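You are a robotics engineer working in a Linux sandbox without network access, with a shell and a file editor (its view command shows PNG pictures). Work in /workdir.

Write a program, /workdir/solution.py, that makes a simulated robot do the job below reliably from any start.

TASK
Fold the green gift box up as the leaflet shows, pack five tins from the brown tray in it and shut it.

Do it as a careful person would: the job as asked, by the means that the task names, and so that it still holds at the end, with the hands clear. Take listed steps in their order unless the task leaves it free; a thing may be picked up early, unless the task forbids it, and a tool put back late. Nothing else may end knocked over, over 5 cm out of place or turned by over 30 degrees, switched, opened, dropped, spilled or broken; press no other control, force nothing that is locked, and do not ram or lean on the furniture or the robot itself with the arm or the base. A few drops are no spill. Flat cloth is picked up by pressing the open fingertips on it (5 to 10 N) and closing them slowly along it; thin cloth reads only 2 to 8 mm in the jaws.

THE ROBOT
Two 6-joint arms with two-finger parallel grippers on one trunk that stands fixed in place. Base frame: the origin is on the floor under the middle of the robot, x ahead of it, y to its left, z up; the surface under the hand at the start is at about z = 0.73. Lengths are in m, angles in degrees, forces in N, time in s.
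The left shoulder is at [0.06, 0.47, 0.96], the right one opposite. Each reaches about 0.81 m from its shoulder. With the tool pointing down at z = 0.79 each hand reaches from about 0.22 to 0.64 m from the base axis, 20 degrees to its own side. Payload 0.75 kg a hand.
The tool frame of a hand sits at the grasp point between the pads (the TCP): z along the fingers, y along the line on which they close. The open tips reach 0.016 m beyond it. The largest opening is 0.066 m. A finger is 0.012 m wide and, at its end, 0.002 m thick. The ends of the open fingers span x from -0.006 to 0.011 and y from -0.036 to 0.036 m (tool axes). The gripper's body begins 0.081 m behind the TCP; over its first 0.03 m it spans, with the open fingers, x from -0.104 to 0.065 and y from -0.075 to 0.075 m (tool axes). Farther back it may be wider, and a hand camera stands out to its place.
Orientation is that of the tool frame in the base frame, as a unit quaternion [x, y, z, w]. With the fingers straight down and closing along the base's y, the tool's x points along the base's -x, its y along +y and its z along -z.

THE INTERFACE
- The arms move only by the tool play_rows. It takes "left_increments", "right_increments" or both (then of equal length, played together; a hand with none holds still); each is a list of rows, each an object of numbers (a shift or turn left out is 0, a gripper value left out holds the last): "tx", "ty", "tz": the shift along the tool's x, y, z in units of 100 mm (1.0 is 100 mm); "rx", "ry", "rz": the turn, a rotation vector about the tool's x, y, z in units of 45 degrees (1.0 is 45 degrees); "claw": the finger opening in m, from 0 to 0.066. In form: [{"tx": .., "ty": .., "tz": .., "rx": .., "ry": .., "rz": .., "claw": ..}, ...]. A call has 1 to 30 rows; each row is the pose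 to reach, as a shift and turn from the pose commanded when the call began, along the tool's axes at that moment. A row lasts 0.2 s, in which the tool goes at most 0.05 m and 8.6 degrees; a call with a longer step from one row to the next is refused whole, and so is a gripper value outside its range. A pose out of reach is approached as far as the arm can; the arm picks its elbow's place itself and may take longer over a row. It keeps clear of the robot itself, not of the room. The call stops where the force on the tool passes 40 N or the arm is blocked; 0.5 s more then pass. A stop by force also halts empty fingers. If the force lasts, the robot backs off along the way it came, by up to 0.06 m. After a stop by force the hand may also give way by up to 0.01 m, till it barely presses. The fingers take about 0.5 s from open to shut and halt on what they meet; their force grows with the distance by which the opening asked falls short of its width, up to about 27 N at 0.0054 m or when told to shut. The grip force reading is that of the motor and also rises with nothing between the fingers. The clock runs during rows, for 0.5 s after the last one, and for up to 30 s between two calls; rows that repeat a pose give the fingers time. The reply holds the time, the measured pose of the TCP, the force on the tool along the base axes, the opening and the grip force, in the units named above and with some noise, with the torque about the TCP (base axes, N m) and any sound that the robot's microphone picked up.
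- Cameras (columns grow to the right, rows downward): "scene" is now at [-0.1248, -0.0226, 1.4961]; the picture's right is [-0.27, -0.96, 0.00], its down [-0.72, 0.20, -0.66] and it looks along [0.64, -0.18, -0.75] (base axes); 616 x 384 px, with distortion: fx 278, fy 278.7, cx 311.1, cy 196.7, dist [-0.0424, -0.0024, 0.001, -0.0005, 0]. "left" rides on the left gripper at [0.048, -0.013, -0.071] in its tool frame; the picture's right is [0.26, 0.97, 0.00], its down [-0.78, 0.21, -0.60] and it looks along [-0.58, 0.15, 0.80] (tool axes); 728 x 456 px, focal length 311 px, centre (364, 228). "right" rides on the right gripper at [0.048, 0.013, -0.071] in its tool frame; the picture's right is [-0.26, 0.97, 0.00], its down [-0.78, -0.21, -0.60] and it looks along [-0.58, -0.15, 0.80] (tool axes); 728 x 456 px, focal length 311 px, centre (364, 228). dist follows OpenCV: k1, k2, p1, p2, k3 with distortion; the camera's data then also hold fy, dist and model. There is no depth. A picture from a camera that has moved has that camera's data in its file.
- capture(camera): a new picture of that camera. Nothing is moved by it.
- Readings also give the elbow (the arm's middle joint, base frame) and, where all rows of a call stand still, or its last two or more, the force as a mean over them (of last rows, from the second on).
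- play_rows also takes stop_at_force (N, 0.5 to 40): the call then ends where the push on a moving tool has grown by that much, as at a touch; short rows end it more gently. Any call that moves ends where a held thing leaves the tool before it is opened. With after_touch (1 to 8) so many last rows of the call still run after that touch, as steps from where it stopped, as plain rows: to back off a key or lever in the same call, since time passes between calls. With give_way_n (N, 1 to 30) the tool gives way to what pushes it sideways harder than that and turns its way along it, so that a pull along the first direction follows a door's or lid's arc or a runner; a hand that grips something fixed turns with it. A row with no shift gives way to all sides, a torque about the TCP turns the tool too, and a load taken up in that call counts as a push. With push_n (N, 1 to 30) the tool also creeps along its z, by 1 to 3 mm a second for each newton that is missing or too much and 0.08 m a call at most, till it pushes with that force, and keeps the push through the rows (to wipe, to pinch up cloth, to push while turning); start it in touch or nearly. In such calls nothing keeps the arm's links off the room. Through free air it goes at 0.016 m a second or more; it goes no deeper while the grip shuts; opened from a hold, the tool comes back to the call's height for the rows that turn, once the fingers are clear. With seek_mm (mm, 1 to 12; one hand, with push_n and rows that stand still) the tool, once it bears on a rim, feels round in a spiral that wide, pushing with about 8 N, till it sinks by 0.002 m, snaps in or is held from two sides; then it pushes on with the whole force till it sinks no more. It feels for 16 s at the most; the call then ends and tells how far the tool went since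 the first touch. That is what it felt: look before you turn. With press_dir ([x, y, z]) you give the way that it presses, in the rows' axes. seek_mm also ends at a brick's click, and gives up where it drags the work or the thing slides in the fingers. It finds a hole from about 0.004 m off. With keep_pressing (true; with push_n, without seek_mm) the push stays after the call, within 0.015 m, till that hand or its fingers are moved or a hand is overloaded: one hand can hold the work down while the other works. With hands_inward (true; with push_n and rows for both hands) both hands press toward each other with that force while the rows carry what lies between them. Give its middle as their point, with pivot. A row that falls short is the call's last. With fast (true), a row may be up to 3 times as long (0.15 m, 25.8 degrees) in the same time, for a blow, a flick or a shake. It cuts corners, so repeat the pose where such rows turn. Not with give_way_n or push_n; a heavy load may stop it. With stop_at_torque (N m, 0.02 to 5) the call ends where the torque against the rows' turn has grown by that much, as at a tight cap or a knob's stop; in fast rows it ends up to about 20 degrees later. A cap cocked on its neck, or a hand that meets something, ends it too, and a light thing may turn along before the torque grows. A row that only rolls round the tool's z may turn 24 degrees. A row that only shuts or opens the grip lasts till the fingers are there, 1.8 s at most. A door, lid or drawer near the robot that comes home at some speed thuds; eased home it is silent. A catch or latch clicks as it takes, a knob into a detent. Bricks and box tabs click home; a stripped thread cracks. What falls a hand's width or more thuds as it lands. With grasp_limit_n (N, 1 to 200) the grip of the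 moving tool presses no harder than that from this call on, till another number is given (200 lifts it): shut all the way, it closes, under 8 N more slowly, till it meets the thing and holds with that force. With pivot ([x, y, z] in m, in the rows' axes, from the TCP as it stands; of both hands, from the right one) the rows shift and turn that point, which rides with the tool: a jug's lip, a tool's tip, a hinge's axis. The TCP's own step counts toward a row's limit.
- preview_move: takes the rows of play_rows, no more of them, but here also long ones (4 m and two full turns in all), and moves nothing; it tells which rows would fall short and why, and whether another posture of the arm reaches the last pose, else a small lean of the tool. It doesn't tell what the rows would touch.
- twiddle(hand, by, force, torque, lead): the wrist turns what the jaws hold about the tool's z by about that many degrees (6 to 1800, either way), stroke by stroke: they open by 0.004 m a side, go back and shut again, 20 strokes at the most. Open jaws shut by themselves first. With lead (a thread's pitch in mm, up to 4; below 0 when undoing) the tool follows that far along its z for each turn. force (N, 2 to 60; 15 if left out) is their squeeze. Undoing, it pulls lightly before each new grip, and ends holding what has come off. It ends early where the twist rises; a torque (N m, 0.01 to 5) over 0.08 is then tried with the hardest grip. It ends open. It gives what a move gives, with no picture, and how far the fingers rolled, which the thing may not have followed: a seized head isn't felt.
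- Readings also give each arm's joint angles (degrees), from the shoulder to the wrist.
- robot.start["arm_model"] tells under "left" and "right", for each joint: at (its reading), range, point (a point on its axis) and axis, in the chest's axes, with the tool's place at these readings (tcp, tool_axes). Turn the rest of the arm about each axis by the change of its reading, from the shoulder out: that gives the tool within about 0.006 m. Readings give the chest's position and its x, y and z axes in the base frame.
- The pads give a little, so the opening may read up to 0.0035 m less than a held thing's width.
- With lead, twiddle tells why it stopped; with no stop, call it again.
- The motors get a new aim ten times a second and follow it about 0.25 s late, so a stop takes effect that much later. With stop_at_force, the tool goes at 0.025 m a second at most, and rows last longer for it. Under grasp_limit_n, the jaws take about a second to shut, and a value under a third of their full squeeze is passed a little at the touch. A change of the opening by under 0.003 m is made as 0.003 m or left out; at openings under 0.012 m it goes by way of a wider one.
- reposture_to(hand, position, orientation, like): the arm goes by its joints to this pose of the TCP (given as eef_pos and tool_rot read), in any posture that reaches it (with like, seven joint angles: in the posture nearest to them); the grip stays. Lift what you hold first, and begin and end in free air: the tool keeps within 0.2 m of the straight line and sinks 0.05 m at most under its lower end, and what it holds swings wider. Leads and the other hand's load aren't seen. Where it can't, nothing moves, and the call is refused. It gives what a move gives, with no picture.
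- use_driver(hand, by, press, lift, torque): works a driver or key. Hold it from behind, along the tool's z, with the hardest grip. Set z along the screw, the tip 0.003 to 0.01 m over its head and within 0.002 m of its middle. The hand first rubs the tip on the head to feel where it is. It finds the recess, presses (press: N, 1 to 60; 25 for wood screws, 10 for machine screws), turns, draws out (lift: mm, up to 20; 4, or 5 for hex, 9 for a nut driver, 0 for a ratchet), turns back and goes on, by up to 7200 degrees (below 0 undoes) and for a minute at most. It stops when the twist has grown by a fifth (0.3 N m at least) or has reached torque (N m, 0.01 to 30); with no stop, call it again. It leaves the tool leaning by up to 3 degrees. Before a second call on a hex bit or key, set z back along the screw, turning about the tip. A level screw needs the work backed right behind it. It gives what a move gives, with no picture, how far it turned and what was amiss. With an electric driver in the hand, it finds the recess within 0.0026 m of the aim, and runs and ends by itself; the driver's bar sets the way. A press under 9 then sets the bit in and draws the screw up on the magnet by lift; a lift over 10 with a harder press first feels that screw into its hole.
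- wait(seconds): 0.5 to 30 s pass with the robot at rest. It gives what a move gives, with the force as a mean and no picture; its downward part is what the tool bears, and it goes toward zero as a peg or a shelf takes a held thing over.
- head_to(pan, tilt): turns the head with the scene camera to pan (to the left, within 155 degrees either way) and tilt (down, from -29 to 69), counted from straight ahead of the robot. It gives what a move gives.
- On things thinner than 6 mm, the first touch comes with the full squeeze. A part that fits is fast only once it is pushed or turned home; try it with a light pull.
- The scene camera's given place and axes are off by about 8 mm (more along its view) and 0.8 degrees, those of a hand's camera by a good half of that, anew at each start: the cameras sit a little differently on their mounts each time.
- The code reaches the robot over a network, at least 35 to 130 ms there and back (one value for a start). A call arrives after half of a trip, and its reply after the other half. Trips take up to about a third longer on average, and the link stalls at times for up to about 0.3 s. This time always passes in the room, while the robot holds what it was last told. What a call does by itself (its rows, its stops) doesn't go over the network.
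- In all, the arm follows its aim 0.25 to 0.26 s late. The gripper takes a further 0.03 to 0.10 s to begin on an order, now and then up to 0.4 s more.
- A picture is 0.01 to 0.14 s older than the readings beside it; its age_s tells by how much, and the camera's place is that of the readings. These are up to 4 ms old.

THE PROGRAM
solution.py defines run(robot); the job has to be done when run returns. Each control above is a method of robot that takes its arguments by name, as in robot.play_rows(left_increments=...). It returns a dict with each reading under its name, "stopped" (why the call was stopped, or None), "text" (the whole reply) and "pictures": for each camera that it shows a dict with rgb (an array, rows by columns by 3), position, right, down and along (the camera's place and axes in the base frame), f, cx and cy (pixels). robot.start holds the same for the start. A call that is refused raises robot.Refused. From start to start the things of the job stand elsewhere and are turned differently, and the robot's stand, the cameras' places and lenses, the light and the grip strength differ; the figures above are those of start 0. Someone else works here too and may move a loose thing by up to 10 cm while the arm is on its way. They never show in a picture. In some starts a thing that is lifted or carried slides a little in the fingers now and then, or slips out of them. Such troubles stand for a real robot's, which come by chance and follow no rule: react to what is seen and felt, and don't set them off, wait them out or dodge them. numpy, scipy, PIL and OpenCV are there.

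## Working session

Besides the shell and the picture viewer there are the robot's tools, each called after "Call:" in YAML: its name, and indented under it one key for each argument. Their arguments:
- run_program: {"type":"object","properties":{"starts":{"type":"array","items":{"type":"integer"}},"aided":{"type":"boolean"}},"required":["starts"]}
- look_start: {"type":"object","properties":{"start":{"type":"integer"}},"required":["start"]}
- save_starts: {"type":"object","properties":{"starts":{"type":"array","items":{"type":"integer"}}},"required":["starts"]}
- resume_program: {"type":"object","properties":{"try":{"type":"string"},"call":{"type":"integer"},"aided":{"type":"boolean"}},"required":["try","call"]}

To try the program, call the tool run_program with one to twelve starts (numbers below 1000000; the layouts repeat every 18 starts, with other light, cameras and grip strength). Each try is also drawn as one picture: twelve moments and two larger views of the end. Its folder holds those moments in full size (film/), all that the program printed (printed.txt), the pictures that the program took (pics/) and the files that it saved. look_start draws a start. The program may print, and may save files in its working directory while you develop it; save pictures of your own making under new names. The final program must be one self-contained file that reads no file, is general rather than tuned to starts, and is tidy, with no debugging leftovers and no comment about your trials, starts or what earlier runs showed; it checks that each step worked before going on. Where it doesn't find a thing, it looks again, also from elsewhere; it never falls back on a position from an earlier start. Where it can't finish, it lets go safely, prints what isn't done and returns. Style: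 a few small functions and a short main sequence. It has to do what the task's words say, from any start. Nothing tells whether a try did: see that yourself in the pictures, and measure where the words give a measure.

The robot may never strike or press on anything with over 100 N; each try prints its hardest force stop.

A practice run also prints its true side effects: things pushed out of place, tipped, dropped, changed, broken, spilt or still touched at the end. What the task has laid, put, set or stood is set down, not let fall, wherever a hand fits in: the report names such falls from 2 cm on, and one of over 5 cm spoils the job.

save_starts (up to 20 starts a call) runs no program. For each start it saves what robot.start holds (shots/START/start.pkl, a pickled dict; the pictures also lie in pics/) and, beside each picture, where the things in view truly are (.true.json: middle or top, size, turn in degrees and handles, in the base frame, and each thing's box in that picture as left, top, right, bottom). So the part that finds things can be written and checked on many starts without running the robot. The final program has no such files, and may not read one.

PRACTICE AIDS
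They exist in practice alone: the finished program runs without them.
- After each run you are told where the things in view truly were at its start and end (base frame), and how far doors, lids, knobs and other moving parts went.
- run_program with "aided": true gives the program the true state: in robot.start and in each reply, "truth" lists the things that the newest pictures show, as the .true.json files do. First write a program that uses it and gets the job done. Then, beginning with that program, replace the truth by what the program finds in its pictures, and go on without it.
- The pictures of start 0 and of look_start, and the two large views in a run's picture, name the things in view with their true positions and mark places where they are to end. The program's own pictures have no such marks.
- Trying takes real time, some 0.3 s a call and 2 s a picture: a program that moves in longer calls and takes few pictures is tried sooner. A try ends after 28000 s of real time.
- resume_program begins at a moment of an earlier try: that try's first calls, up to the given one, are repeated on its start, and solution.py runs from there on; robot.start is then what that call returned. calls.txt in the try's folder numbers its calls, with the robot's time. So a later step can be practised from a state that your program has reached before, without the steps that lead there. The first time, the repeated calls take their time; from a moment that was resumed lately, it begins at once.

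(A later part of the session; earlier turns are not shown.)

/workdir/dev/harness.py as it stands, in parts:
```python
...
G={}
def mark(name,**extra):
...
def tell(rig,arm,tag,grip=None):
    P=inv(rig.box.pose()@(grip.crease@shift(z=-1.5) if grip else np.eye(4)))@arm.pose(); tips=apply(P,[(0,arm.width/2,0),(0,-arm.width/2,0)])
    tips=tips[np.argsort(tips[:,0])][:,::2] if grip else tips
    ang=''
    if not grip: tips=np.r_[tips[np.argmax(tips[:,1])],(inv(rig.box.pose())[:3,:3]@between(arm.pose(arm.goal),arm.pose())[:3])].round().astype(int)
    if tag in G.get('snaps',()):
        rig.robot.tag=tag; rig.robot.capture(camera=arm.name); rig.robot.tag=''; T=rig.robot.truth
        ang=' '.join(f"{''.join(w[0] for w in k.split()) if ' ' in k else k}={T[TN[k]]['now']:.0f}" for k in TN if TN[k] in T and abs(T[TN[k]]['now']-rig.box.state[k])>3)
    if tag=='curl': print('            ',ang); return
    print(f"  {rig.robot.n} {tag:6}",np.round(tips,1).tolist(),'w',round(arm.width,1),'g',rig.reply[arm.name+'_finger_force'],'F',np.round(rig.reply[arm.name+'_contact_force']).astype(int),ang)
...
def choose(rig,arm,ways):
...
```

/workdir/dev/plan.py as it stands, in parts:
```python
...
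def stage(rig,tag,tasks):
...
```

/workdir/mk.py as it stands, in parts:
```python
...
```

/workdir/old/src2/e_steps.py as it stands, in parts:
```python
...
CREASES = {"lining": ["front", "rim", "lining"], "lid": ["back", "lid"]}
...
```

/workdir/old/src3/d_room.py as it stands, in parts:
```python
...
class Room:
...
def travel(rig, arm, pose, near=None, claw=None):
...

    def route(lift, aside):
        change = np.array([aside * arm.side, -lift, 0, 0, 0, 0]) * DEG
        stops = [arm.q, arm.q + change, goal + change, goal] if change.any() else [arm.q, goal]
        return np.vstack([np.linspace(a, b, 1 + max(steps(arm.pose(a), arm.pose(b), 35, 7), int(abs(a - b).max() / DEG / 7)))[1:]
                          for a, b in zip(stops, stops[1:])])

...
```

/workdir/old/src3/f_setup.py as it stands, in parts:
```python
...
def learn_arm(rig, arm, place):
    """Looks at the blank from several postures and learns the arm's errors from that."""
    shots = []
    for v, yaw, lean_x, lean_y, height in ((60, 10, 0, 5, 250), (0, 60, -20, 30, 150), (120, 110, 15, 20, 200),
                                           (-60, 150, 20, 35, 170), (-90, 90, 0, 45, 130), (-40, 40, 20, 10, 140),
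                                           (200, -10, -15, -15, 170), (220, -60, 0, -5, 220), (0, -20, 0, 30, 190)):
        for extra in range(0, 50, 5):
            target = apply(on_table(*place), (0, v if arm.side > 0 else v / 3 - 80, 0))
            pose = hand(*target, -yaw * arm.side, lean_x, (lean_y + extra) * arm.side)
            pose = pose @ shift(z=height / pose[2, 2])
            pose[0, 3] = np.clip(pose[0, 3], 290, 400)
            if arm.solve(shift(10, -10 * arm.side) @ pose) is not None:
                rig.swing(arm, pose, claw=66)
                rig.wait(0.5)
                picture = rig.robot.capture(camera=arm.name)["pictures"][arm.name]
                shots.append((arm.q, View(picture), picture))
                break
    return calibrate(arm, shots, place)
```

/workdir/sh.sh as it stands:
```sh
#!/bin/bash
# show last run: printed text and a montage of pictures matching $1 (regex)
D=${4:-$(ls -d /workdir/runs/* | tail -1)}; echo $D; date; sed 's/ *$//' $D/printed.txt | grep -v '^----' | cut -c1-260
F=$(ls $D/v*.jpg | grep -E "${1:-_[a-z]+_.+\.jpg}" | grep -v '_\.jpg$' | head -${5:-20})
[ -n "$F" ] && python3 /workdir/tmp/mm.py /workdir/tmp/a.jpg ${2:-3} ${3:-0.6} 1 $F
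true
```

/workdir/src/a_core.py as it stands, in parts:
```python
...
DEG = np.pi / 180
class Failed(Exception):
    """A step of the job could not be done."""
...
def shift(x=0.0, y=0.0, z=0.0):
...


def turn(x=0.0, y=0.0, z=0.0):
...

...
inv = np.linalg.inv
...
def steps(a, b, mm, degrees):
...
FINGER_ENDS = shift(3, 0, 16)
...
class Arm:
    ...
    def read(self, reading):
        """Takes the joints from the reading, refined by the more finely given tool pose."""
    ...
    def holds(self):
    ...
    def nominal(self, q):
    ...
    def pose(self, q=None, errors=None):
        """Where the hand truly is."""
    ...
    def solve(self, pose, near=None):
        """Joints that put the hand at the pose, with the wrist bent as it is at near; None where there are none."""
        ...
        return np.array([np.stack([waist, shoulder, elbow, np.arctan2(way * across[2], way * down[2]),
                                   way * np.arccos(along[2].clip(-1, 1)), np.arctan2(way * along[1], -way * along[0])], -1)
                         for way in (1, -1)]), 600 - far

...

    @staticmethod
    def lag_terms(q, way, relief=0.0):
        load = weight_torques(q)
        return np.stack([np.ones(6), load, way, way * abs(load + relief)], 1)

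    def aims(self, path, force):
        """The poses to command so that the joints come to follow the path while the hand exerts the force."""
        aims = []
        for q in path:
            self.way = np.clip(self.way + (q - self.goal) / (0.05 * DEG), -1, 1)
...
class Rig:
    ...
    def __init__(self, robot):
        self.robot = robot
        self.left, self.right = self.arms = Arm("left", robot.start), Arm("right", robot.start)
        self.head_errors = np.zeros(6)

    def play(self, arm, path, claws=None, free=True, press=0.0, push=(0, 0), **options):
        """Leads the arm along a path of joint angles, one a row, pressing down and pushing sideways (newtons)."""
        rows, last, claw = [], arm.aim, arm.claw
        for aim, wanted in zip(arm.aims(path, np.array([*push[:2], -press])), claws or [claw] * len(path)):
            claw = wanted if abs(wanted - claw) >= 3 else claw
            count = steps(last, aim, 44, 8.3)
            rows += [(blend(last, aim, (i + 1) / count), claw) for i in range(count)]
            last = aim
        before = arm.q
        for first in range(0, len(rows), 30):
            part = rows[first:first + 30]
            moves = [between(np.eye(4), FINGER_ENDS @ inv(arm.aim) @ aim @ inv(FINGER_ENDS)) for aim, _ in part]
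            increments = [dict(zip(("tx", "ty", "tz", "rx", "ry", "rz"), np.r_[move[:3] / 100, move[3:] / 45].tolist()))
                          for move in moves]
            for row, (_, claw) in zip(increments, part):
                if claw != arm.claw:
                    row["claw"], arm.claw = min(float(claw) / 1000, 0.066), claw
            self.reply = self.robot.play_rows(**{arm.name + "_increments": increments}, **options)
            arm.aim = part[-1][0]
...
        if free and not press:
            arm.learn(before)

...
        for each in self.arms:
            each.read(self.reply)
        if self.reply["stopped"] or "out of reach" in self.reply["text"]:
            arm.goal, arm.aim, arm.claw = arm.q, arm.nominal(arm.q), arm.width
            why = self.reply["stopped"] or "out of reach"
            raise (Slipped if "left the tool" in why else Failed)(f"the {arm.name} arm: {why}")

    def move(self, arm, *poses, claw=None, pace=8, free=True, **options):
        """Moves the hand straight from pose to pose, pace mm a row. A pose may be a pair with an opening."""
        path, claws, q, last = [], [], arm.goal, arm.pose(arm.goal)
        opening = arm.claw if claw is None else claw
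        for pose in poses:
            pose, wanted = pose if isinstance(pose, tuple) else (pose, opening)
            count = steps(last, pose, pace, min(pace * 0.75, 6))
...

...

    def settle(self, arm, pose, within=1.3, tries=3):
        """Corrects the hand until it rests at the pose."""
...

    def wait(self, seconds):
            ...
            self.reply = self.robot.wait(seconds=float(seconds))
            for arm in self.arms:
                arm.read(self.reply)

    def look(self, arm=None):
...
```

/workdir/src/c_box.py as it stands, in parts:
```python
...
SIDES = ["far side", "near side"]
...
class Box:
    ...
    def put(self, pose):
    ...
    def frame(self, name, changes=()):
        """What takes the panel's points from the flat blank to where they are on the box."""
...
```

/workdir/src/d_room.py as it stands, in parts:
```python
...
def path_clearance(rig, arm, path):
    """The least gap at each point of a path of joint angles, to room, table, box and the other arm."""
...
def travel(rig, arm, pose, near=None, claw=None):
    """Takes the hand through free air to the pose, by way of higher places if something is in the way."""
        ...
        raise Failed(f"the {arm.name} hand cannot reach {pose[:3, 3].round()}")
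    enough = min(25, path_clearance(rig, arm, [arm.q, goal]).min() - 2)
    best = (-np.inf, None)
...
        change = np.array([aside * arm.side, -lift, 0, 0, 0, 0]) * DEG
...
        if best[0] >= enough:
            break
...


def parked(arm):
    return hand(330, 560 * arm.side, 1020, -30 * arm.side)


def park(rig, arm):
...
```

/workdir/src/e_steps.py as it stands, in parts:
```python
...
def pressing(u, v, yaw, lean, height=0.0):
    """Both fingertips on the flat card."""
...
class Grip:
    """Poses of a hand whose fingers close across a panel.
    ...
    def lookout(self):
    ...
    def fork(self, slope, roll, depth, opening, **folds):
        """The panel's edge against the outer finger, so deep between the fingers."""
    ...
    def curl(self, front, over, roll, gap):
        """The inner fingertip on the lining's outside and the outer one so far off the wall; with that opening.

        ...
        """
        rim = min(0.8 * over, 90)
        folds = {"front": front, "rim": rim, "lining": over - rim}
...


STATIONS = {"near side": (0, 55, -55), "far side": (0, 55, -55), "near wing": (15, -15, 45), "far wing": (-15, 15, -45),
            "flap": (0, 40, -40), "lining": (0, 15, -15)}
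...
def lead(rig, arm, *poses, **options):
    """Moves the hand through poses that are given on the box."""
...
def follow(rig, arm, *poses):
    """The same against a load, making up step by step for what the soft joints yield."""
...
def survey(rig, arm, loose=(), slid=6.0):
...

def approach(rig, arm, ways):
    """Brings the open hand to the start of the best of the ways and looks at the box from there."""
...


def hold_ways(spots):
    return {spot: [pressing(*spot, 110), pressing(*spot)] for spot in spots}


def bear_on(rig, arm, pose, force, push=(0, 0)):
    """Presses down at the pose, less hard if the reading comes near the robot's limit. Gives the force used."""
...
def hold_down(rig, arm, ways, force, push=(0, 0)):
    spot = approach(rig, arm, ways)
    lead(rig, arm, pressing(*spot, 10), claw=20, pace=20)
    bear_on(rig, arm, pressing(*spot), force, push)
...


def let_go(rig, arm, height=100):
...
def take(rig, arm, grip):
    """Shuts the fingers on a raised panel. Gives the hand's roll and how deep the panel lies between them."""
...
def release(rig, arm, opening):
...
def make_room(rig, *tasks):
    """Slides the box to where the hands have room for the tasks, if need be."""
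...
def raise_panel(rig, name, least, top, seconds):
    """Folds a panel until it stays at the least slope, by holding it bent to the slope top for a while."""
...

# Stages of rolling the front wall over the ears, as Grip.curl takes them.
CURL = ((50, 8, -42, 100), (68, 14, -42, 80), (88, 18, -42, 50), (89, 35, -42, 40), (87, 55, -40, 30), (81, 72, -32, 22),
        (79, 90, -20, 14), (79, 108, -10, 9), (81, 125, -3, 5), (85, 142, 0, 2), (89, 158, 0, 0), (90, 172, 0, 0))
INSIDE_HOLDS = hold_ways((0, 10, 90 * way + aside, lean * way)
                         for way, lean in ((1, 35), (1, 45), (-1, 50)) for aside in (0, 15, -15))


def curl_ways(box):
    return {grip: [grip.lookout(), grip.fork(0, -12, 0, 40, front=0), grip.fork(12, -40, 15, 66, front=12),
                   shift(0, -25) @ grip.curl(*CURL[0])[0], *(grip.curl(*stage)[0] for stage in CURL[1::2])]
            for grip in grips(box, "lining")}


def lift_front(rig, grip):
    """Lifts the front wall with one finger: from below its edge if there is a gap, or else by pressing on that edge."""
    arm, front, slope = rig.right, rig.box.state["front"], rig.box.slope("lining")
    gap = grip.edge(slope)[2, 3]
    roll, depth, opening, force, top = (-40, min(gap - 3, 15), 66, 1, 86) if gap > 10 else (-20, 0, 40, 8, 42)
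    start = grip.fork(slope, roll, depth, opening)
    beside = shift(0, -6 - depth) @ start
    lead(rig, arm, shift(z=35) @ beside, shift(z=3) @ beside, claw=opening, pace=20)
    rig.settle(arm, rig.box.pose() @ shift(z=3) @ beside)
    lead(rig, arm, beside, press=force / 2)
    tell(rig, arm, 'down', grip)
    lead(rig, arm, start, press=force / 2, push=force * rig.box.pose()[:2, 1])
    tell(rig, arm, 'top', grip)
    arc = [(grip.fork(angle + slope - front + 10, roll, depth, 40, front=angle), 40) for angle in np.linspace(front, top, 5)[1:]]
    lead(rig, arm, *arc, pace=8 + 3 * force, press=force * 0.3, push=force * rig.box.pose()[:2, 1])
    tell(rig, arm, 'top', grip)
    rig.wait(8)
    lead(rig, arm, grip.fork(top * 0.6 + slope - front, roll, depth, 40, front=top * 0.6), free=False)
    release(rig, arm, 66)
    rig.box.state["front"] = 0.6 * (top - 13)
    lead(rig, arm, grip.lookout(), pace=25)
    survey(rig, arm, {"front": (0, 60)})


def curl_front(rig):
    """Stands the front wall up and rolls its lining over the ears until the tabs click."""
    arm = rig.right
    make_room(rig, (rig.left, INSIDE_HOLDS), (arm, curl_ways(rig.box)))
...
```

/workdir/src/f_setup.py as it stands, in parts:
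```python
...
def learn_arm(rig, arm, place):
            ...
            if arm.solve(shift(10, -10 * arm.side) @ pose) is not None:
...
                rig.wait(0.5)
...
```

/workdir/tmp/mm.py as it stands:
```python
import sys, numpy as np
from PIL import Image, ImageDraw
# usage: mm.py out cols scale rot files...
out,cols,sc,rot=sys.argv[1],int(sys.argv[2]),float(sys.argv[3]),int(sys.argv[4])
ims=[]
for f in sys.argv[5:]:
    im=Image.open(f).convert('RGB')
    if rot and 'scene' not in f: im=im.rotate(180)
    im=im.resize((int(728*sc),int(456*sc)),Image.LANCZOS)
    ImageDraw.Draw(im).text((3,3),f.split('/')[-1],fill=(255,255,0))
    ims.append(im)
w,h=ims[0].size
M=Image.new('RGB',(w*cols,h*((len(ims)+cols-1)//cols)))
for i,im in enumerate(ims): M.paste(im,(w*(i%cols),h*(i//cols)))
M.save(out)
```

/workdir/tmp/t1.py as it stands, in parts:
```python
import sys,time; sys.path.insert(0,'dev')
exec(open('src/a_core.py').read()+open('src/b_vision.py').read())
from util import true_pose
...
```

Call:
resume_program:
  try: "028_start15"
  call: 340
  aided: true

```text
start 15: the program ran to its end; ended at 668 s after 54 calls; force stops 0; side effects: tea box front is still touched; tea box inner is still touched; picture: runs/041_start15/film.png
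truly, at the start (base frame, m): green gift box middle [0.392, 0.157, 0.731], turned -4.0 degrees; tin middle [0.371, -0.242, 0.749], turned 58.0 degrees; green gift box inside top [0.392, 0.159, 0.733], turned -4.0 degrees; tin middle [0.374, -0.171, 0.749], turned 83.0 degrees; tin middle [0.435, -0.209, 0.749], turned 33.0 degrees; tin middle [0.311, -0.203, 0.749], turned 108.0 degrees; tin middle [0.432, -0.281, 0.749], turned 8.0 degrees; brown tray middle [0.388, -0.216, 0.737], turned 58.0 degrees; green gift box front wall middle [0.383, 0.041, 0.731], turned to -0.0 degrees (shut 90.0, open 0.0); green gift box wall top middle [0.381, 0.012, 0.731], turned to -0.0 degrees (shut 90.0, open 0.0); green gift box left front ear middle [0.272, 0.048, 0.731], turned to -0.0 degrees (shut 90.0, open 0.0); green gift box inner wall middle [0.379, -0.015, 0.731], turned to 0.0 degrees (shut 90.0, open 0.0); green gift box left side middle [0.28, 0.165, 0.731], turned to 0.0 degrees (shut 90.0, open 0.0); green gift box right front ear middle [0.495, 0.032, 0.731], turned to -0.0 degrees (shut 90.0, open 0.0); green gift box right side middle [0.503, 0.149, 0.731], turned to 0.0 degrees (shut 90.0, open 0.0); green gift box back wall middle [0.4, 0.274, 0.731], turned to -0.0 degrees (shut 90.0, open 0.0)
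truly, at the end (base frame, m): green gift box middle [0.345, 0.094, 0.732], turned 30.0 degrees; tin middle [0.371, -0.242, 0.749], turned 58.0 degrees; green gift box inside top [0.344, 0.095, 0.734], turned 30.0 degrees; tin middle [0.374, -0.171, 0.749], turned 83.0 degrees; tin middle [0.435, -0.209, 0.749], turned 33.0 degrees; tin middle [0.311, -0.203, 0.749], turned 108.0 degrees; tin middle [0.432, -0.281, 0.749], turned 8.0 degrees; green gift box left front ear middle [0.339, -0.012, 0.758], turned to 90.0 degrees (shut 90.0, open 0.0); green gift box inner wall middle [0.388, 0.02, 0.76], turned to 120.8 degrees (shut 90.0, open 0.0); green gift box front wall middle [0.391, 0.014, 0.757], turned to 90.5 degrees (shut 90.0, open 0.0); green gift box wall top middle [0.389, 0.017, 0.783], turned to 58.6 degrees (shut 90.0, open 0.0); green gift box right front ear middle [0.44, 0.046, 0.758], turned to 90.0 degrees (shut 90.0, open 0.0); green gift box left side middle [0.27, 0.05, 0.757], turned to 87.8 degrees (shut 90.0, open 0.0); green gift box right side middle [0.421, 0.137, 0.758], turned to 87.8 degrees (shut 90.0, open 0.0); green gift box right back ear middle [0.351, 0.202, 0.759], turned to 83.2 degrees (shut 90.0, open 0.0); green gift box left back ear middle [0.248, 0.143, 0.759], turned to 83.3 degrees (shut 90.0, open 0.0)
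truly, parts that move: green gift box front wall turns from 90 (shut) to 0 (open) degrees: -0 at the start, -0 to 91.4 on the way, 90.5 at the end; green gift box wall top turns from 90 (shut) to 0 (open) degrees: -0 at the start, -0 to 58.6 on the way, 58.6 at the end; green gift box left front ear turns from 90 (shut) to 0 (open) degrees: -0 at the start, -0 to 95.6 on the way, 90 at the end; green gift box inner wall turns from 90 (shut) to 0 (open) degrees: 0 at the start, 0 to 123 on the way, 120.8 at the end; green gift box left side turns from 90 (shut) to 0 (open) degrees: 0 at the start, 0 to 87.8 on the way, 87.8 at the end; green gift box right front ear turns from 90 (shut) to 0 (open) degrees: -0 at the start, -0 to 90 on the way, 90 at the end; green gift box right side turns from 90 (shut) to 0 (open) degrees: 0 at the start, 0 to 87.8 on the way, 87.8 at the end; green gift box back wall turns from 90 (shut) to 0 (open) degrees: -0 at the start, -0.9 to 0.6 on the way, -0.9 at the end
                                                                                                                                                                                                                                                                                                                                                                                                                                                                                                                                                                                                                                                                                                                                                                                                                                                                                                                                                                                                                                                                                                                                                                                                                                                                                                                                                                                                                                       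                                                                                                                                                                                                                                                                                                                                                                                                                                                                                                                                                                                                                                                                                                                                                                                                                                                                                                                                                                                                                                                                                                                                                           .
```

```bash
cd /workdir && ./sh.sh 'top' 4 0.5 | grep -v ' f\[' | grep -v '^$' | tail -n +12
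```

```text
 choose right 5  room 11.0 [-7. 53. 32.]
 359 see [338.5  88.4  29.6] err [-2.5 -1.6  0.6] mis [0.1 0.3]
  363 in     [[-27.5, 23.3], [-3.9, 28.7]] w 24.2 g 0.1 F [ 1  1 -5]
  392 top    [-31, -84, 20, 4, 0, 4] w 8.3 g 24.1 F [1 0 3] front=91 rim=56 lining=123 ns=88 nfe=90 fs=88 ffe=90
off 0.3633896287258409
 choose left 9 (70, -84.5, -90, -30) room 10.0 [-20.  24.  32.]
   !! 394 left hand out of reach, approached as far as the arm can: row 8 (row 8: the arm can't take that pose from this posture; short by 0.005 m and 3.0 degrees)
EXC run:1288 > experiment:1362 > travel:820 > _traced:1274 > play:248 > g:1247 RuntimeError: left hand out of reach, approached as far as the arm can: row 8 (row 8: the arm can't take that pose from this posture; short by 0.005 m and 3.0 degrees)
                                                                                                                                                                                                                                                                    
```

```bash
cd /workdir && python3 - <<'E'
p='src/a_core.py'; s=open(p).read()
a=s.index("    def swing(self"); b=s.index("    def settle(")
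s=s[:a]+'''    def swing(self, arm, goal, claw=None):
        """Turns the joints straight to the goal. Rows cannot lead the wrist past its straight posture."""
        path = list(arm.joint_path(arm.q, goal))
        if min(abs(q[4]) for q in path) < 12 * DEG:
            tool, flip = arm.nominal(goal) @ inv(FINGER_ENDS), -arm.side
            with suppress(self.robot.Refused):
                self.reply = self.robot.reposture_to(
                    hand=arm.name, position=(tool[:3, 3] / 1000).tolist(),
                    orientation=Rotation.from_matrix(tool[:3, :3]).as_quat().tolist(),
                    like=np.insert(goal * [flip, 1, 1, flip, 1, flip] / DEG, 2, 0).tolist())
                arm.goal, arm.aim, path = goal, arm.nominal(goal), []
                self.check(arm)
        self.play(arm, path + [goal], [arm.claw if claw is None else claw] * (len(path) + 1))

'''+s[b:]
a=s.index("            for each in self.arms:\n                each.read(self.reply)"); b=s.index("        if free and not press:")
s=s[:a]+"            self.check(arm)\n"+s[b:]
s=s.replace('''    def move(self, arm,''','''    def check(self, arm):
        """Takes in the reply to a move of that arm."""
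        for each in self.arms:
            each.read(self.reply)
        if self.reply["stopped"] or "out of reach" in self.reply["text"]:
            arm.goal, arm.aim, arm.claw = arm.q, arm.nominal(arm.q), arm.width
            why = self.reply["stopped"] or "out of reach"
            raise (Slipped if "left the tool" in why else Failed)(f"the {arm.name} arm: {why}")

    def move(self, arm,''')
s=s.replace('''    @staticmethod
    def lag_terms''','''    def joint_path(self, a, b):
        count = max(steps(self.pose(a), self.pose(b), 35, 7), int(abs(a - b).max() / DEG / 7))
        return np.linspace(a, b, count + 1)[1:]

    @staticmethod
    def lag_terms''')
open(p,'w').write(s)
p='src/d_room.py'; s=open(p).read()
a=s.index("    def route(lift"); b=s.index("def parked(")
s=s[:a].rstrip()+'''
    enough = min(25, path_clearance(rig, arm, [arm.q, goal]).min() - 2)
    best = (-np.inf, None)
    for lift, aside in ((0, 0), (8, 0), (18, 0), (15, 20), (32, 0), (30, 45), (15, -20)):
        change = np.array([aside * arm.side, -lift, 0, 0, 0, 0]) * DEG
        stops = [arm.q, arm.q + change, goal + change, goal] if lift else [arm.q, goal]
        path = np.vstack([arm.joint_path(a, b) for a, b in zip(stops, stops[1:])])
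        best = max(best, (path_clearance(rig, arm, path).min(), stops), key=lambda each: each[0])
        if best[0] >= enough:
            break
    for stop in best[1][1:]:
        rig.swing(arm, stop, claw)


'''+s[b:]
open(p,'w').write(s)
p='src/f_setup.py'; s=open(p).read()
s=s.replace("rig.swing(arm, pose, claw=66)","rig.swing(arm, arm.solve(pose), claw=66)")
open(p,'w').write(s)
E
python3 mk.py x11 28 lining
```

```text
resume 028_start15 340
```

Call:
resume_program:
  try: "028_start15"
  call: 340
  aided: true

```text
start 15: the program ran to its end; ended at 688 s after 79 calls; force stops 0; side effects: none; picture: runs/042_start15/film.png
truly, at the start (base frame, m): green gift box middle [0.392, 0.157, 0.731], turned -4.0 degrees; tin middle [0.371, -0.242, 0.749], turned 58.0 degrees; green gift box inside top [0.392, 0.159, 0.733], turned -4.0 degrees; tin middle [0.374, -0.171, 0.749], turned 83.0 degrees; tin middle [0.435, -0.209, 0.749], turned 33.0 degrees; tin middle [0.311, -0.203, 0.749], turned 108.0 degrees; tin middle [0.432, -0.281, 0.749], turned 8.0 degrees; brown tray middle [0.388, -0.216, 0.737], turned 58.0 degrees; green gift box front wall middle [0.383, 0.041, 0.731], turned to -0.0 degrees (shut 90.0, open 0.0); green gift box wall top middle [0.381, 0.012, 0.731], turned to -0.0 degrees (shut 90.0, open 0.0); green gift box left front ear middle [0.272, 0.048, 0.731], turned to -0.0 degrees (shut 90.0, open 0.0); green gift box inner wall middle [0.379, -0.015, 0.731], turned to 0.0 degrees (shut 90.0, open 0.0); green gift box left side middle [0.28, 0.165, 0.731], turned to 0.0 degrees (shut 90.0, open 0.0); green gift box right front ear middle [0.495, 0.032, 0.731], turned to -0.0 degrees (shut 90.0, open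 0.0); green gift box right side middle [0.503, 0.149, 0.731], turned to 0.0 degrees (shut 90.0, open 0.0); green gift box back wall middle [0.4, 0.274, 0.731], turned to -0.0 degrees (shut 90.0, open 0.0)
truly, at the end (base frame, m): green gift box middle [0.349, 0.093, 0.732], turned 29.0 degrees; tin middle [0.371, -0.242, 0.749], turned 58.0 degrees; green gift box inside top [0.348, 0.094, 0.733], turned 29.0 degrees; tin middle [0.374, -0.171, 0.749], turned 83.0 degrees; tin middle [0.435, -0.209, 0.749], turned 33.0 degrees; tin middle [0.311, -0.203, 0.749], turned 108.0 degrees; tin middle [0.432, -0.281, 0.749], turned 8.0 degrees; green gift box left front ear middle [0.341, -0.013, 0.757], turned to 89.6 degrees (shut 90.0, open 0.0); green gift box wall top middle [0.392, 0.015, 0.782], turned to 81.7 degrees (shut 90.0, open 0.0); green gift box inner wall middle [0.39, 0.019, 0.758], turned to 97.4 degrees (shut 90.0, open 0.0); green gift box front wall middle [0.394, 0.012, 0.757], turned to 89.5 degrees (shut 90.0, open 0.0); green gift box right front ear middle [0.442, 0.043, 0.757], turned to 89.6 degrees (shut 90.0, open 0.0); green gift box left side middle [0.273, 0.05, 0.757], turned to 89.0 degrees (shut 90.0, open 0.0); green gift box right side middle [0.425, 0.135, 0.757], turned to 89.0 degrees (shut 90.0, open 0.0); green gift box right back ear middle [0.356, 0.201, 0.757], turned to 83.2 degrees (shut 90.0, open 0.0); green gift box left back ear middle [0.253, 0.144, 0.757], turned to 83.3 degrees (shut 90.0, open 0.0)
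truly, parts that move: green gift box front wall turns from 90 (shut) to 0 (open) degrees: -0 at the start, -0 to 91.4 on the way, 89.5 at the end; green gift box wall top turns from 90 (shut) to 0 (open) degrees: -0 at the start, -0 to 83.5 on the way, 81.7 at the end; green gift box left front ear turns from 90 (shut) to 0 (open) degrees: -0 at the start, -0 to 95.1 on the way, 89.6 at the end; green gift box inner wall turns from 90 (shut) to 0 (open) degrees: 0 at the start, 0 to 122.7 on the way, 97.4 at the end; green gift box left side turns from 90 (shut) to 0 (open) degrees: 0 at the start, 0 to 89 on the way, 89 at the end; green gift box right front ear turns from 90 (shut) to 0 (open) degrees: -0 at the start, -0 to 90 on the way, 89.6 at the end; green gift box right side turns from 90 (shut) to 0 (open) degrees: 0 at the start, 0 to 89 on the way, 89 at the end; green gift box back wall turns from 90 (shut) to 0 (open) degrees: -0 at the start, -0.9 to 0.1 on the way, -0 at the end
                                                                                                                                                                                                                                                                                                                                                                                                                                                                                                                                                                                                                                                                                                                                                                                                                                                                                                                                                                                                                                                                                                                                                                                                                                                                                                                                                                                                                                            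                                                                                                                                                                                                                                                                                                                                                                                                                                                                                                                                                                                                                                                                                                                                                                                                                                                                                                                                                                                                                                                                                                                                                      .
```

```bash
cd /workdir && ./sh.sh 'top' 4 0.5 | grep -v ' f\[' | grep -v '^$' | tail -n +12
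```

```text
  358 bear18 [-9, 14, 7, 1, 2, 1] w 20.2 g 0.1 F [-1  0 26]
 choose right 5  room 11.0 [-7. 53. 32.]
 361 see [338.5  88.6  29.5] err [-2.5 -1.4  0.5] mis [0.1 0.2]
  365 in     [[-27.4, 22.8], [-3.8, 28.2]] w 24.2 g 0.0 F [-1 -1 -7]
  391 top    [-31, -86, 19, 5, -2, 4] w 8.0 g 30.6 F [ 0  0 10] front=91 rim=57 lining=122 ns=88 nfe=90 fs=88 ffe=90
off -1.928257006441342
 choose left 15 (70, -84.5, -90, -36) room 3.0 [-36.  17.  49.]
  401 top    [68, -83, 61, 0, 2, -3] w 2.3 g 0.0 F [-1 -1 -7] ns=88 nfe=90 fs=88 ffe=90
MARK crest call 401 t 676.1
  402 bear8  [68, -82, 54, -1, 2, 0] w 2.3 g 0.0 F [-4  6 15]
  403 bear16 [68, -82, 54, -1, 2, 0] w 2.3 g 0.1 F [ 3 -2 18]
  404 bear20 [67, -81, 53, -1, 4, -1] w 2.3 g 0.2 F [ 2  0 23]
  405 top    [67, -81, 53, -1, 4, -1] w 2.3 g 0.2 F [ 2  0 23] ns=88 nfe=90 fs=88 ffe=90
  407 top    [-30, -84, 18, 0, 0, 1] w 8.9 g 10.7 F [-10 -18  12] rim=69 lining=111 ns=88 nfe=90 fs=88 ffe=90
   !! 408 heard: click, click
  409 top    [-30, -84, 15, 0, 0, -2] w 9.1 g 8.7 F [-1 -2 14] rim=81 lining=99 ns=89 nfe=90 fs=89 ffe=90
  411 top    [-29, -84, 14, 0, 0, 2] w 8.3 g 31.4 F [ 0  2 20] rim=82 lining=99 ns=89 nfe=90 fs=89 ffe=90
  413 top    [-30, -84, 8, -1, 0, -4] w 9.4 g 6.4 F [-1 -1 10] rim=83 lining=98 ns=89 nfe=90 fs=89 ffe=90
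  415 top    [-30, -84, 8, 0, 0, 1] w 8.3 g 30.6 F [-11 -18  12] rim=83 lining=97 ns=89 nfe=90 fs=89 ffe=90
  417 top    [68, -72, 81, 0, 7, -9] w 2.2 g 0.0 F [-1  1 -8] rim=84 lining=97 ns=89 nfe=90 fs=89 ffe=90
  419 top    [-35, -70, 41, 1, 3, 0] w 30.4 g 0.2 F [ 7 14 -6] rim=82 lining=97 ns=89 nfe=90 fs=89 ffe=90
                                                                                                                                                                                                                                                                    
```

```bash
cd /workdir && python3 - <<'E'
p='src/e_steps.py'; s=open(p).read()
a=s.index("        rim = min(0.8 * over, 90)"); b=s.index("STATIONS =")
s=s[:a]+'''        rim = max(over / 6, over - 122)
        spot = self.box.frame("lining", {"front": front, "rim": rim, "lining": over - rim}) @ self.crease @ shift(-37, 0, -1.5)
        opening = np.clip((spot[1, 3] + 93 + gap) / np.cos(roll * DEG), 9, 66)
        return spot @ turn(y=roll - front - over) @ shift(-opening / 2) @ self.wrist, opening

    def clamp(self, height, roll=0.0):
        """Astride the finished front wall."""
        return shift(self.crease[0, 3], WALL, height) @ turn(z=90) @ turn(y=roll) @ self.wrist


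WALL = -88.2
'''+s[b:]
a=s.index("# Stages of rolling")
s=s[:a]+'''# Stages of rolling the front wall over the ears, as Grip.curl takes them.
CURL = ((35, 52, -42, 200), (50, 64, -42, 200), (65, 71, -42, 40), (77, 80, -34, 30), (84, 95, -18, 12),
        (86, 112, -8, 8), (88, 129, -2, 5), (90, 144, 0, 2), (90, 158, 0, 0), (90, 172, 0, 0))
INSIDE_HOLDS = hold_ways((0, 10, 90 * way + aside, lean * way)
                         for way, lean in ((1, 35), (1, 45), (-1, 50)) for aside in (0, 15, -15))
CREST_PRESSES = hold_ways((u, -86, 90 * way + aside, lean * way, 48) for aside in (0, -20, 20)
                          for lean in (22, 12, 30, 36) for u in (50, 68) for way in (1, -1))


def wall_grips(box):
    return [Grip(box, "lining", lean, yaw, 35) for lean in (0, -12, -25) for yaw in (90, -90)]


def curl_ways(box):
    return {grip: [grip.lookout(), grip.fork(77, -13, 18, 2, front=0), grip.fork(90, 0, 18, 2, front=70),
                   shift(0, -25) @ grip.curl(*CURL[0])[0], *(grip.curl(*stage)[0] for stage in CURL[1::2])]
            for grip in wall_grips(box)}


def lift_front(rig, grip):
    """Breaks the front wall's crease by lifting the wall by its lining."""
    arm = rig.right
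    take(rig, arm, grip)
    follow(rig, arm, *[grip.fork(80 + front / 7, front / 7 - 10, 18, 2, front=front) for front in (15, 35, 55, 72)])
    rig.wait(5)
    lead(rig, arm, grip.fork(85, -5, 18, 2, front=37), free=False)
    if not arm.holds():
        raise Failed("the lining slipped out")
    release(rig, arm, 40)
    rig.box.state.update(front=37, rim=8, lining=37)


def curl_front(rig, grip):
    """Pushes the lining over the ears with one finger and squeezes the doubled wall."""
    arm, state = rig.right, rig.box.state
    over = state["rim"] + state["lining"]
    stages = [stage for stage in CURL if stage[1] > min(over, 125)]
    slope = rig.box.slope("lining") * DEG
    start = shift(0, -25 * np.sin(slope), -25 * np.cos(slope)) @ grip.curl(state["front"], over, stages[0][2], 200)[0]
    lead(rig, arm, shift(z=40) @ start, start, claw=66, pace=20)
    follow(rig, arm, *[grip.curl(*stage) for stage in stages], (grip.clamp(17), 0))
    if not 6 < arm.width < 14:
        raise Failed("the front wall is not between the fingers")
    state.update(front=90, rim=60, lining=120)
    rig.box.put(rig.box.pose() @ shift(y=(inv(rig.box.pose()) @ arm.pose())[1, 3] - WALL))


def click_tabs(rig):
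    """One hand presses on the wall's top while the other strokes the lining down, until the tabs click."""
    left, right = rig.arms
    let_go(rig, left, 70)
    spot = reach_for(rig, left, CREST_PRESSES)
    clamp = right.pose()
    for aside in (0, -3, 3):
        crest = shift(y=aside) @ pressing(*spot)
        lead(rig, left, shift(z=22) @ crest, shift(z=10) @ crest, claw=3, pace=15)
        rig.settle(left, rig.box.pose() @ shift(z=10) @ crest)
        bear_on(rig, left, crest, 24, push=-3 * rig.box.pose()[:2, 1])
        for squeeze, press in ((8, 0), (8, 12), (200, 12), (5, 8), (200, 0)):
            with suppress(Slipped):
                rig.move(right, *[shift(z=-3) @ clamp] * 2, press=press, free=False, grasp_limit_n=squeeze)
            tell(rig, right, 'top')
        if rig.clicks:
            rig.move(right, right.pose(), claw=30, free=False)
            rig.wait(20)
            tell(rig, right, 'top')
            break
        let_go(rig, left, 20)


def fold_front(rig):
    """Stands the front wall up and rolls its lining over the ears."""
    raise_panel(rig, "lining", 35, 120, 0)
    make_room(rig, (rig.left, INSIDE_HOLDS), (rig.right, curl_ways(rig.box)))
    hold_down(rig, rig.left, INSIDE_HOLDS, 18)
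    grip = approach(rig, rig.right, curl_ways(rig.box))
    if rig.box.state["front"] < 25:
        lift_front(rig, grip)
    rig.clicks = 0
    curl_front(rig, grip)
    click_tabs(rig)
    if not rig.clicks:
        raise Failed("the tabs did not click")
    rig.box.state.update(dict.fromkeys([*SIDES, "near front ear", "far front ear", *CREASES["lining"]], 89.5))
    let_go(rig, rig.left, 70)
    lead(rig, rig.right, grip.clamp(70), (grip.clamp(130), 66), pace=20)
    park(rig, rig.right)
    survey(rig, rig.left)
'''
s=s.replace("return {spot: [pressing(*spot, 110), pressing(*spot)] for spot in spots}","return {spot: [pressing(*spot[:4], 110), pressing(*spot)] for spot in spots}")
s=s.replace("lead(rig, arm, pressing(*spot, 10), claw=20, pace=20)","lead(rig, arm, shift(z=10) @ pressing(*spot), claw=20, pace=20)")
a=s.index("def approach("); b=s.index("def hold_ways")
s=s[:a]+'''def reach_for(rig, arm, ways):
    """Brings the open hand to the start of the best of the ways."""
    way, joints = choose(rig, arm, ways)
    start = rig.box.pose() @ ways[way][0]
    if steps(arm.pose(), start, 25, 12) > 1 or abs(joints - arm.q).max() > 1:
        travel(rig, arm, start, joints, claw=66)
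    return way


def approach(rig, arm, ways):
    """The same, with a look at the box from there."""
    before = arm.q
    way = reach_for(rig, arm, ways)
    if arm.q is not before:
        survey(rig, arm)
    return way


'''+s[b:]
open(p,'w').write(s)
p='src/a_core.py'; s=open(p).read()
s=s.replace('''        self.head_errors = np.zeros(6)
''','''        self.head_errors = np.zeros(6)
        self.clicks = 0
''').replace('''        for each in self.arms:
            each.read(self.reply)
        if self.reply["stopped"]''','''        self.read()
        if self.reply["stopped"]''').replace('''            for arm in self.arms:
                arm.read(self.reply)
''','''            self.read()
''').replace('''    def check(self, arm):''','''    def read(self):
        for arm in self.arms:
            arm.read(self.reply)
        self.clicks += sum(line.count("click") for line in self.reply["text"].splitlines() if line.startswith("heard"))

    def check(self, arm):''')
open(p,'w').write(s)
E
cat > dev/x10.py <<'E'
def experiment(rig):
    G['snaps']=('rolled','over','top')
    fold_front(rig); mark('front')
    for n in ('far wing','near wing','flap'):
        raise_panel(rig,n,86,160+8*(n=='flap'),25); mark(n.split()[0])
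E
sed -i "s/    if tag=='curl': print/    if tag[:2]=='f[' and not G.get('verbose'): return\n    if tag=='curl' and not ang: return\n    if tag=='curl': print/" dev/harness.py
python3 mk.py x10 28 lining
```

```text
resume 028_start15 340
```

Call:
resume_program:
  try: "028_start15"
  call: 340
  aided: true

```text
start 15: the program ran to its end; ended at 673 s after 59 calls; force stops 1, the hardest at 46 N; side effects: tea box is still touched; tea box front is still touched; tea box inner is still touched; picture: runs/043_start15/film.png
truly, at the start (base frame, m): green gift box middle [0.392, 0.157, 0.731], turned -4.0 degrees; tin middle [0.371, -0.242, 0.749], turned 58.0 degrees; green gift box inside top [0.392, 0.159, 0.733], turned -4.0 degrees; tin middle [0.374, -0.171, 0.749], turned 83.0 degrees; tin middle [0.435, -0.209, 0.749], turned 33.0 degrees; tin middle [0.311, -0.203, 0.749], turned 108.0 degrees; tin middle [0.432, -0.281, 0.749], turned 8.0 degrees; brown tray middle [0.388, -0.216, 0.737], turned 58.0 degrees; green gift box front wall middle [0.383, 0.041, 0.731], turned to -0.0 degrees (shut 90.0, open 0.0); green gift box wall top middle [0.381, 0.012, 0.731], turned to -0.0 degrees (shut 90.0, open 0.0); green gift box left front ear middle [0.272, 0.048, 0.731], turned to -0.0 degrees (shut 90.0, open 0.0); green gift box inner wall middle [0.379, -0.015, 0.731], turned to 0.0 degrees (shut 90.0, open 0.0); green gift box left side middle [0.28, 0.165, 0.731], turned to 0.0 degrees (shut 90.0, open 0.0); green gift box right front ear middle [0.495, 0.032, 0.731], turned to -0.0 degrees (shut 90.0, open 0.0); green gift box right side middle [0.503, 0.149, 0.731], turned to 0.0 degrees (shut 90.0, open 0.0); green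 gift box back wall middle [0.4, 0.274, 0.731], turned to -0.0 degrees (shut 90.0, open 0.0)
truly, at the end (base frame, m): green gift box middle [0.349, 0.08, 0.731], turned 26.0 degrees; tin middle [0.371, -0.242, 0.749], turned 58.0 degrees; green gift box inside top [0.348, 0.082, 0.733], turned 26.0 degrees; tin middle [0.374, -0.171, 0.749], turned 83.0 degrees; tin middle [0.435, -0.209, 0.749], turned 33.0 degrees; tin middle [0.311, -0.203, 0.749], turned 108.0 degrees; tin middle [0.432, -0.281, 0.749], turned 8.0 degrees; green gift box left front ear middle [0.335, -0.024, 0.758], turned to 90.0 degrees (shut 90.0, open 0.0); green gift box front wall middle [0.389, -0.002, 0.757], turned to 90.5 degrees (shut 90.0, open 0.0); green gift box inner wall middle [0.386, 0.004, 0.76], turned to 118.7 degrees (shut 90.0, open 0.0); green gift box wall top middle [0.387, 0.001, 0.783], turned to 60.8 degrees (shut 90.0, open 0.0); green gift box right front ear middle [0.44, 0.027, 0.758], turned to 90.0 degrees (shut 90.0, open 0.0); green gift box left side middle [0.27, 0.042, 0.757], turned to 87.9 degrees (shut 90.0, open 0.0); green gift box right side middle [0.427, 0.119, 0.757], turned to 87.9 degrees (shut 90.0, open 0.0); green gift box left back ear middle [0.255, 0.136, 0.757], turned to 83.2 degrees (shut 90.0, open 0.0); brown tray middle [0.388, -0.216, 0.737], turned 58.0 degrees
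truly, parts that move: green gift box front wall turns from 90 (shut) to 0 (open) degrees: -0 at the start, -0 to 91.3 on the way, 90.5 at the end; green gift box wall top turns from 90 (shut) to 0 (open) degrees: -0 at the start, -0 to 60.8 on the way, 60.8 at the end; green gift box left front ear turns from 90 (shut) to 0 (open) degrees: -0 at the start, -0 to 95.2 on the way, 90 at the end; green gift box inner wall turns from 90 (shut) to 0 (open) degrees: 0 at the start, 0 to 122.3 on the way, 118.7 at the end; green gift box left side turns from 90 (shut) to 0 (open) degrees: 0 at the start, 0 to 87.9 on the way, 87.9 at the end; green gift box right front ear turns from 90 (shut) to 0 (open) degrees: -0 at the start, -0 to 90.7 on the way, 90 at the end; green gift box right side turns from 90 (shut) to 0 (open) degrees: 0 at the start, 0 to 87.9 on the way, 87.9 at the end; green gift box back wall turns from 90 (shut) to 0 (open) degrees: -0 at the start, -0 to 0.1 on the way, 0 at the end
                                                                                                                                                                                                                                                                                                                                                                                                                                                                                                                                                                                                                                                                                                                                                                                                                                                                                                                                                                                                                                                                                                                                                                                                                                                                                                                                                                                                                                        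                                                                                                                                                                                                                                                                                                                                                                                                                                                                                                                                                                                                                                                                                                                                                                                                                                                                                                                                                                                                                                                                                                                                                          .
```

```bash
cd /workdir && ./sh.sh 'top|over' 4 0.5 | grep -v 'bear[81]' | tail -n +10
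```

```text
 choose right 3  room 11.0 [-7. 53. 32.]
 361 see [337.8  88.7  29.4] err [-2.2 -1.3  0.4] mis [0.1 0.3]
  365 in     [[-27.8, 22.9], [-4.2, 28.3]] w 24.2 g 0.1 F [-2 -2 -4]
 choose left 31 (68, -86, -110, -36, 48) room 18.0 [ 140.  -37. -111.]
EXC run:1343 > experiment:1394 > fold_front:1260 > click_tabs:1235 > lead:929 > move:287 > _traced:1329 > play:255 > check:270 <run_path>.Failed: the left arm: stopped in row 2 (left hand): the force on the tool passed its limit at 46 N (the readings are from 
                                                                                                                                                                                                                                                                    
```

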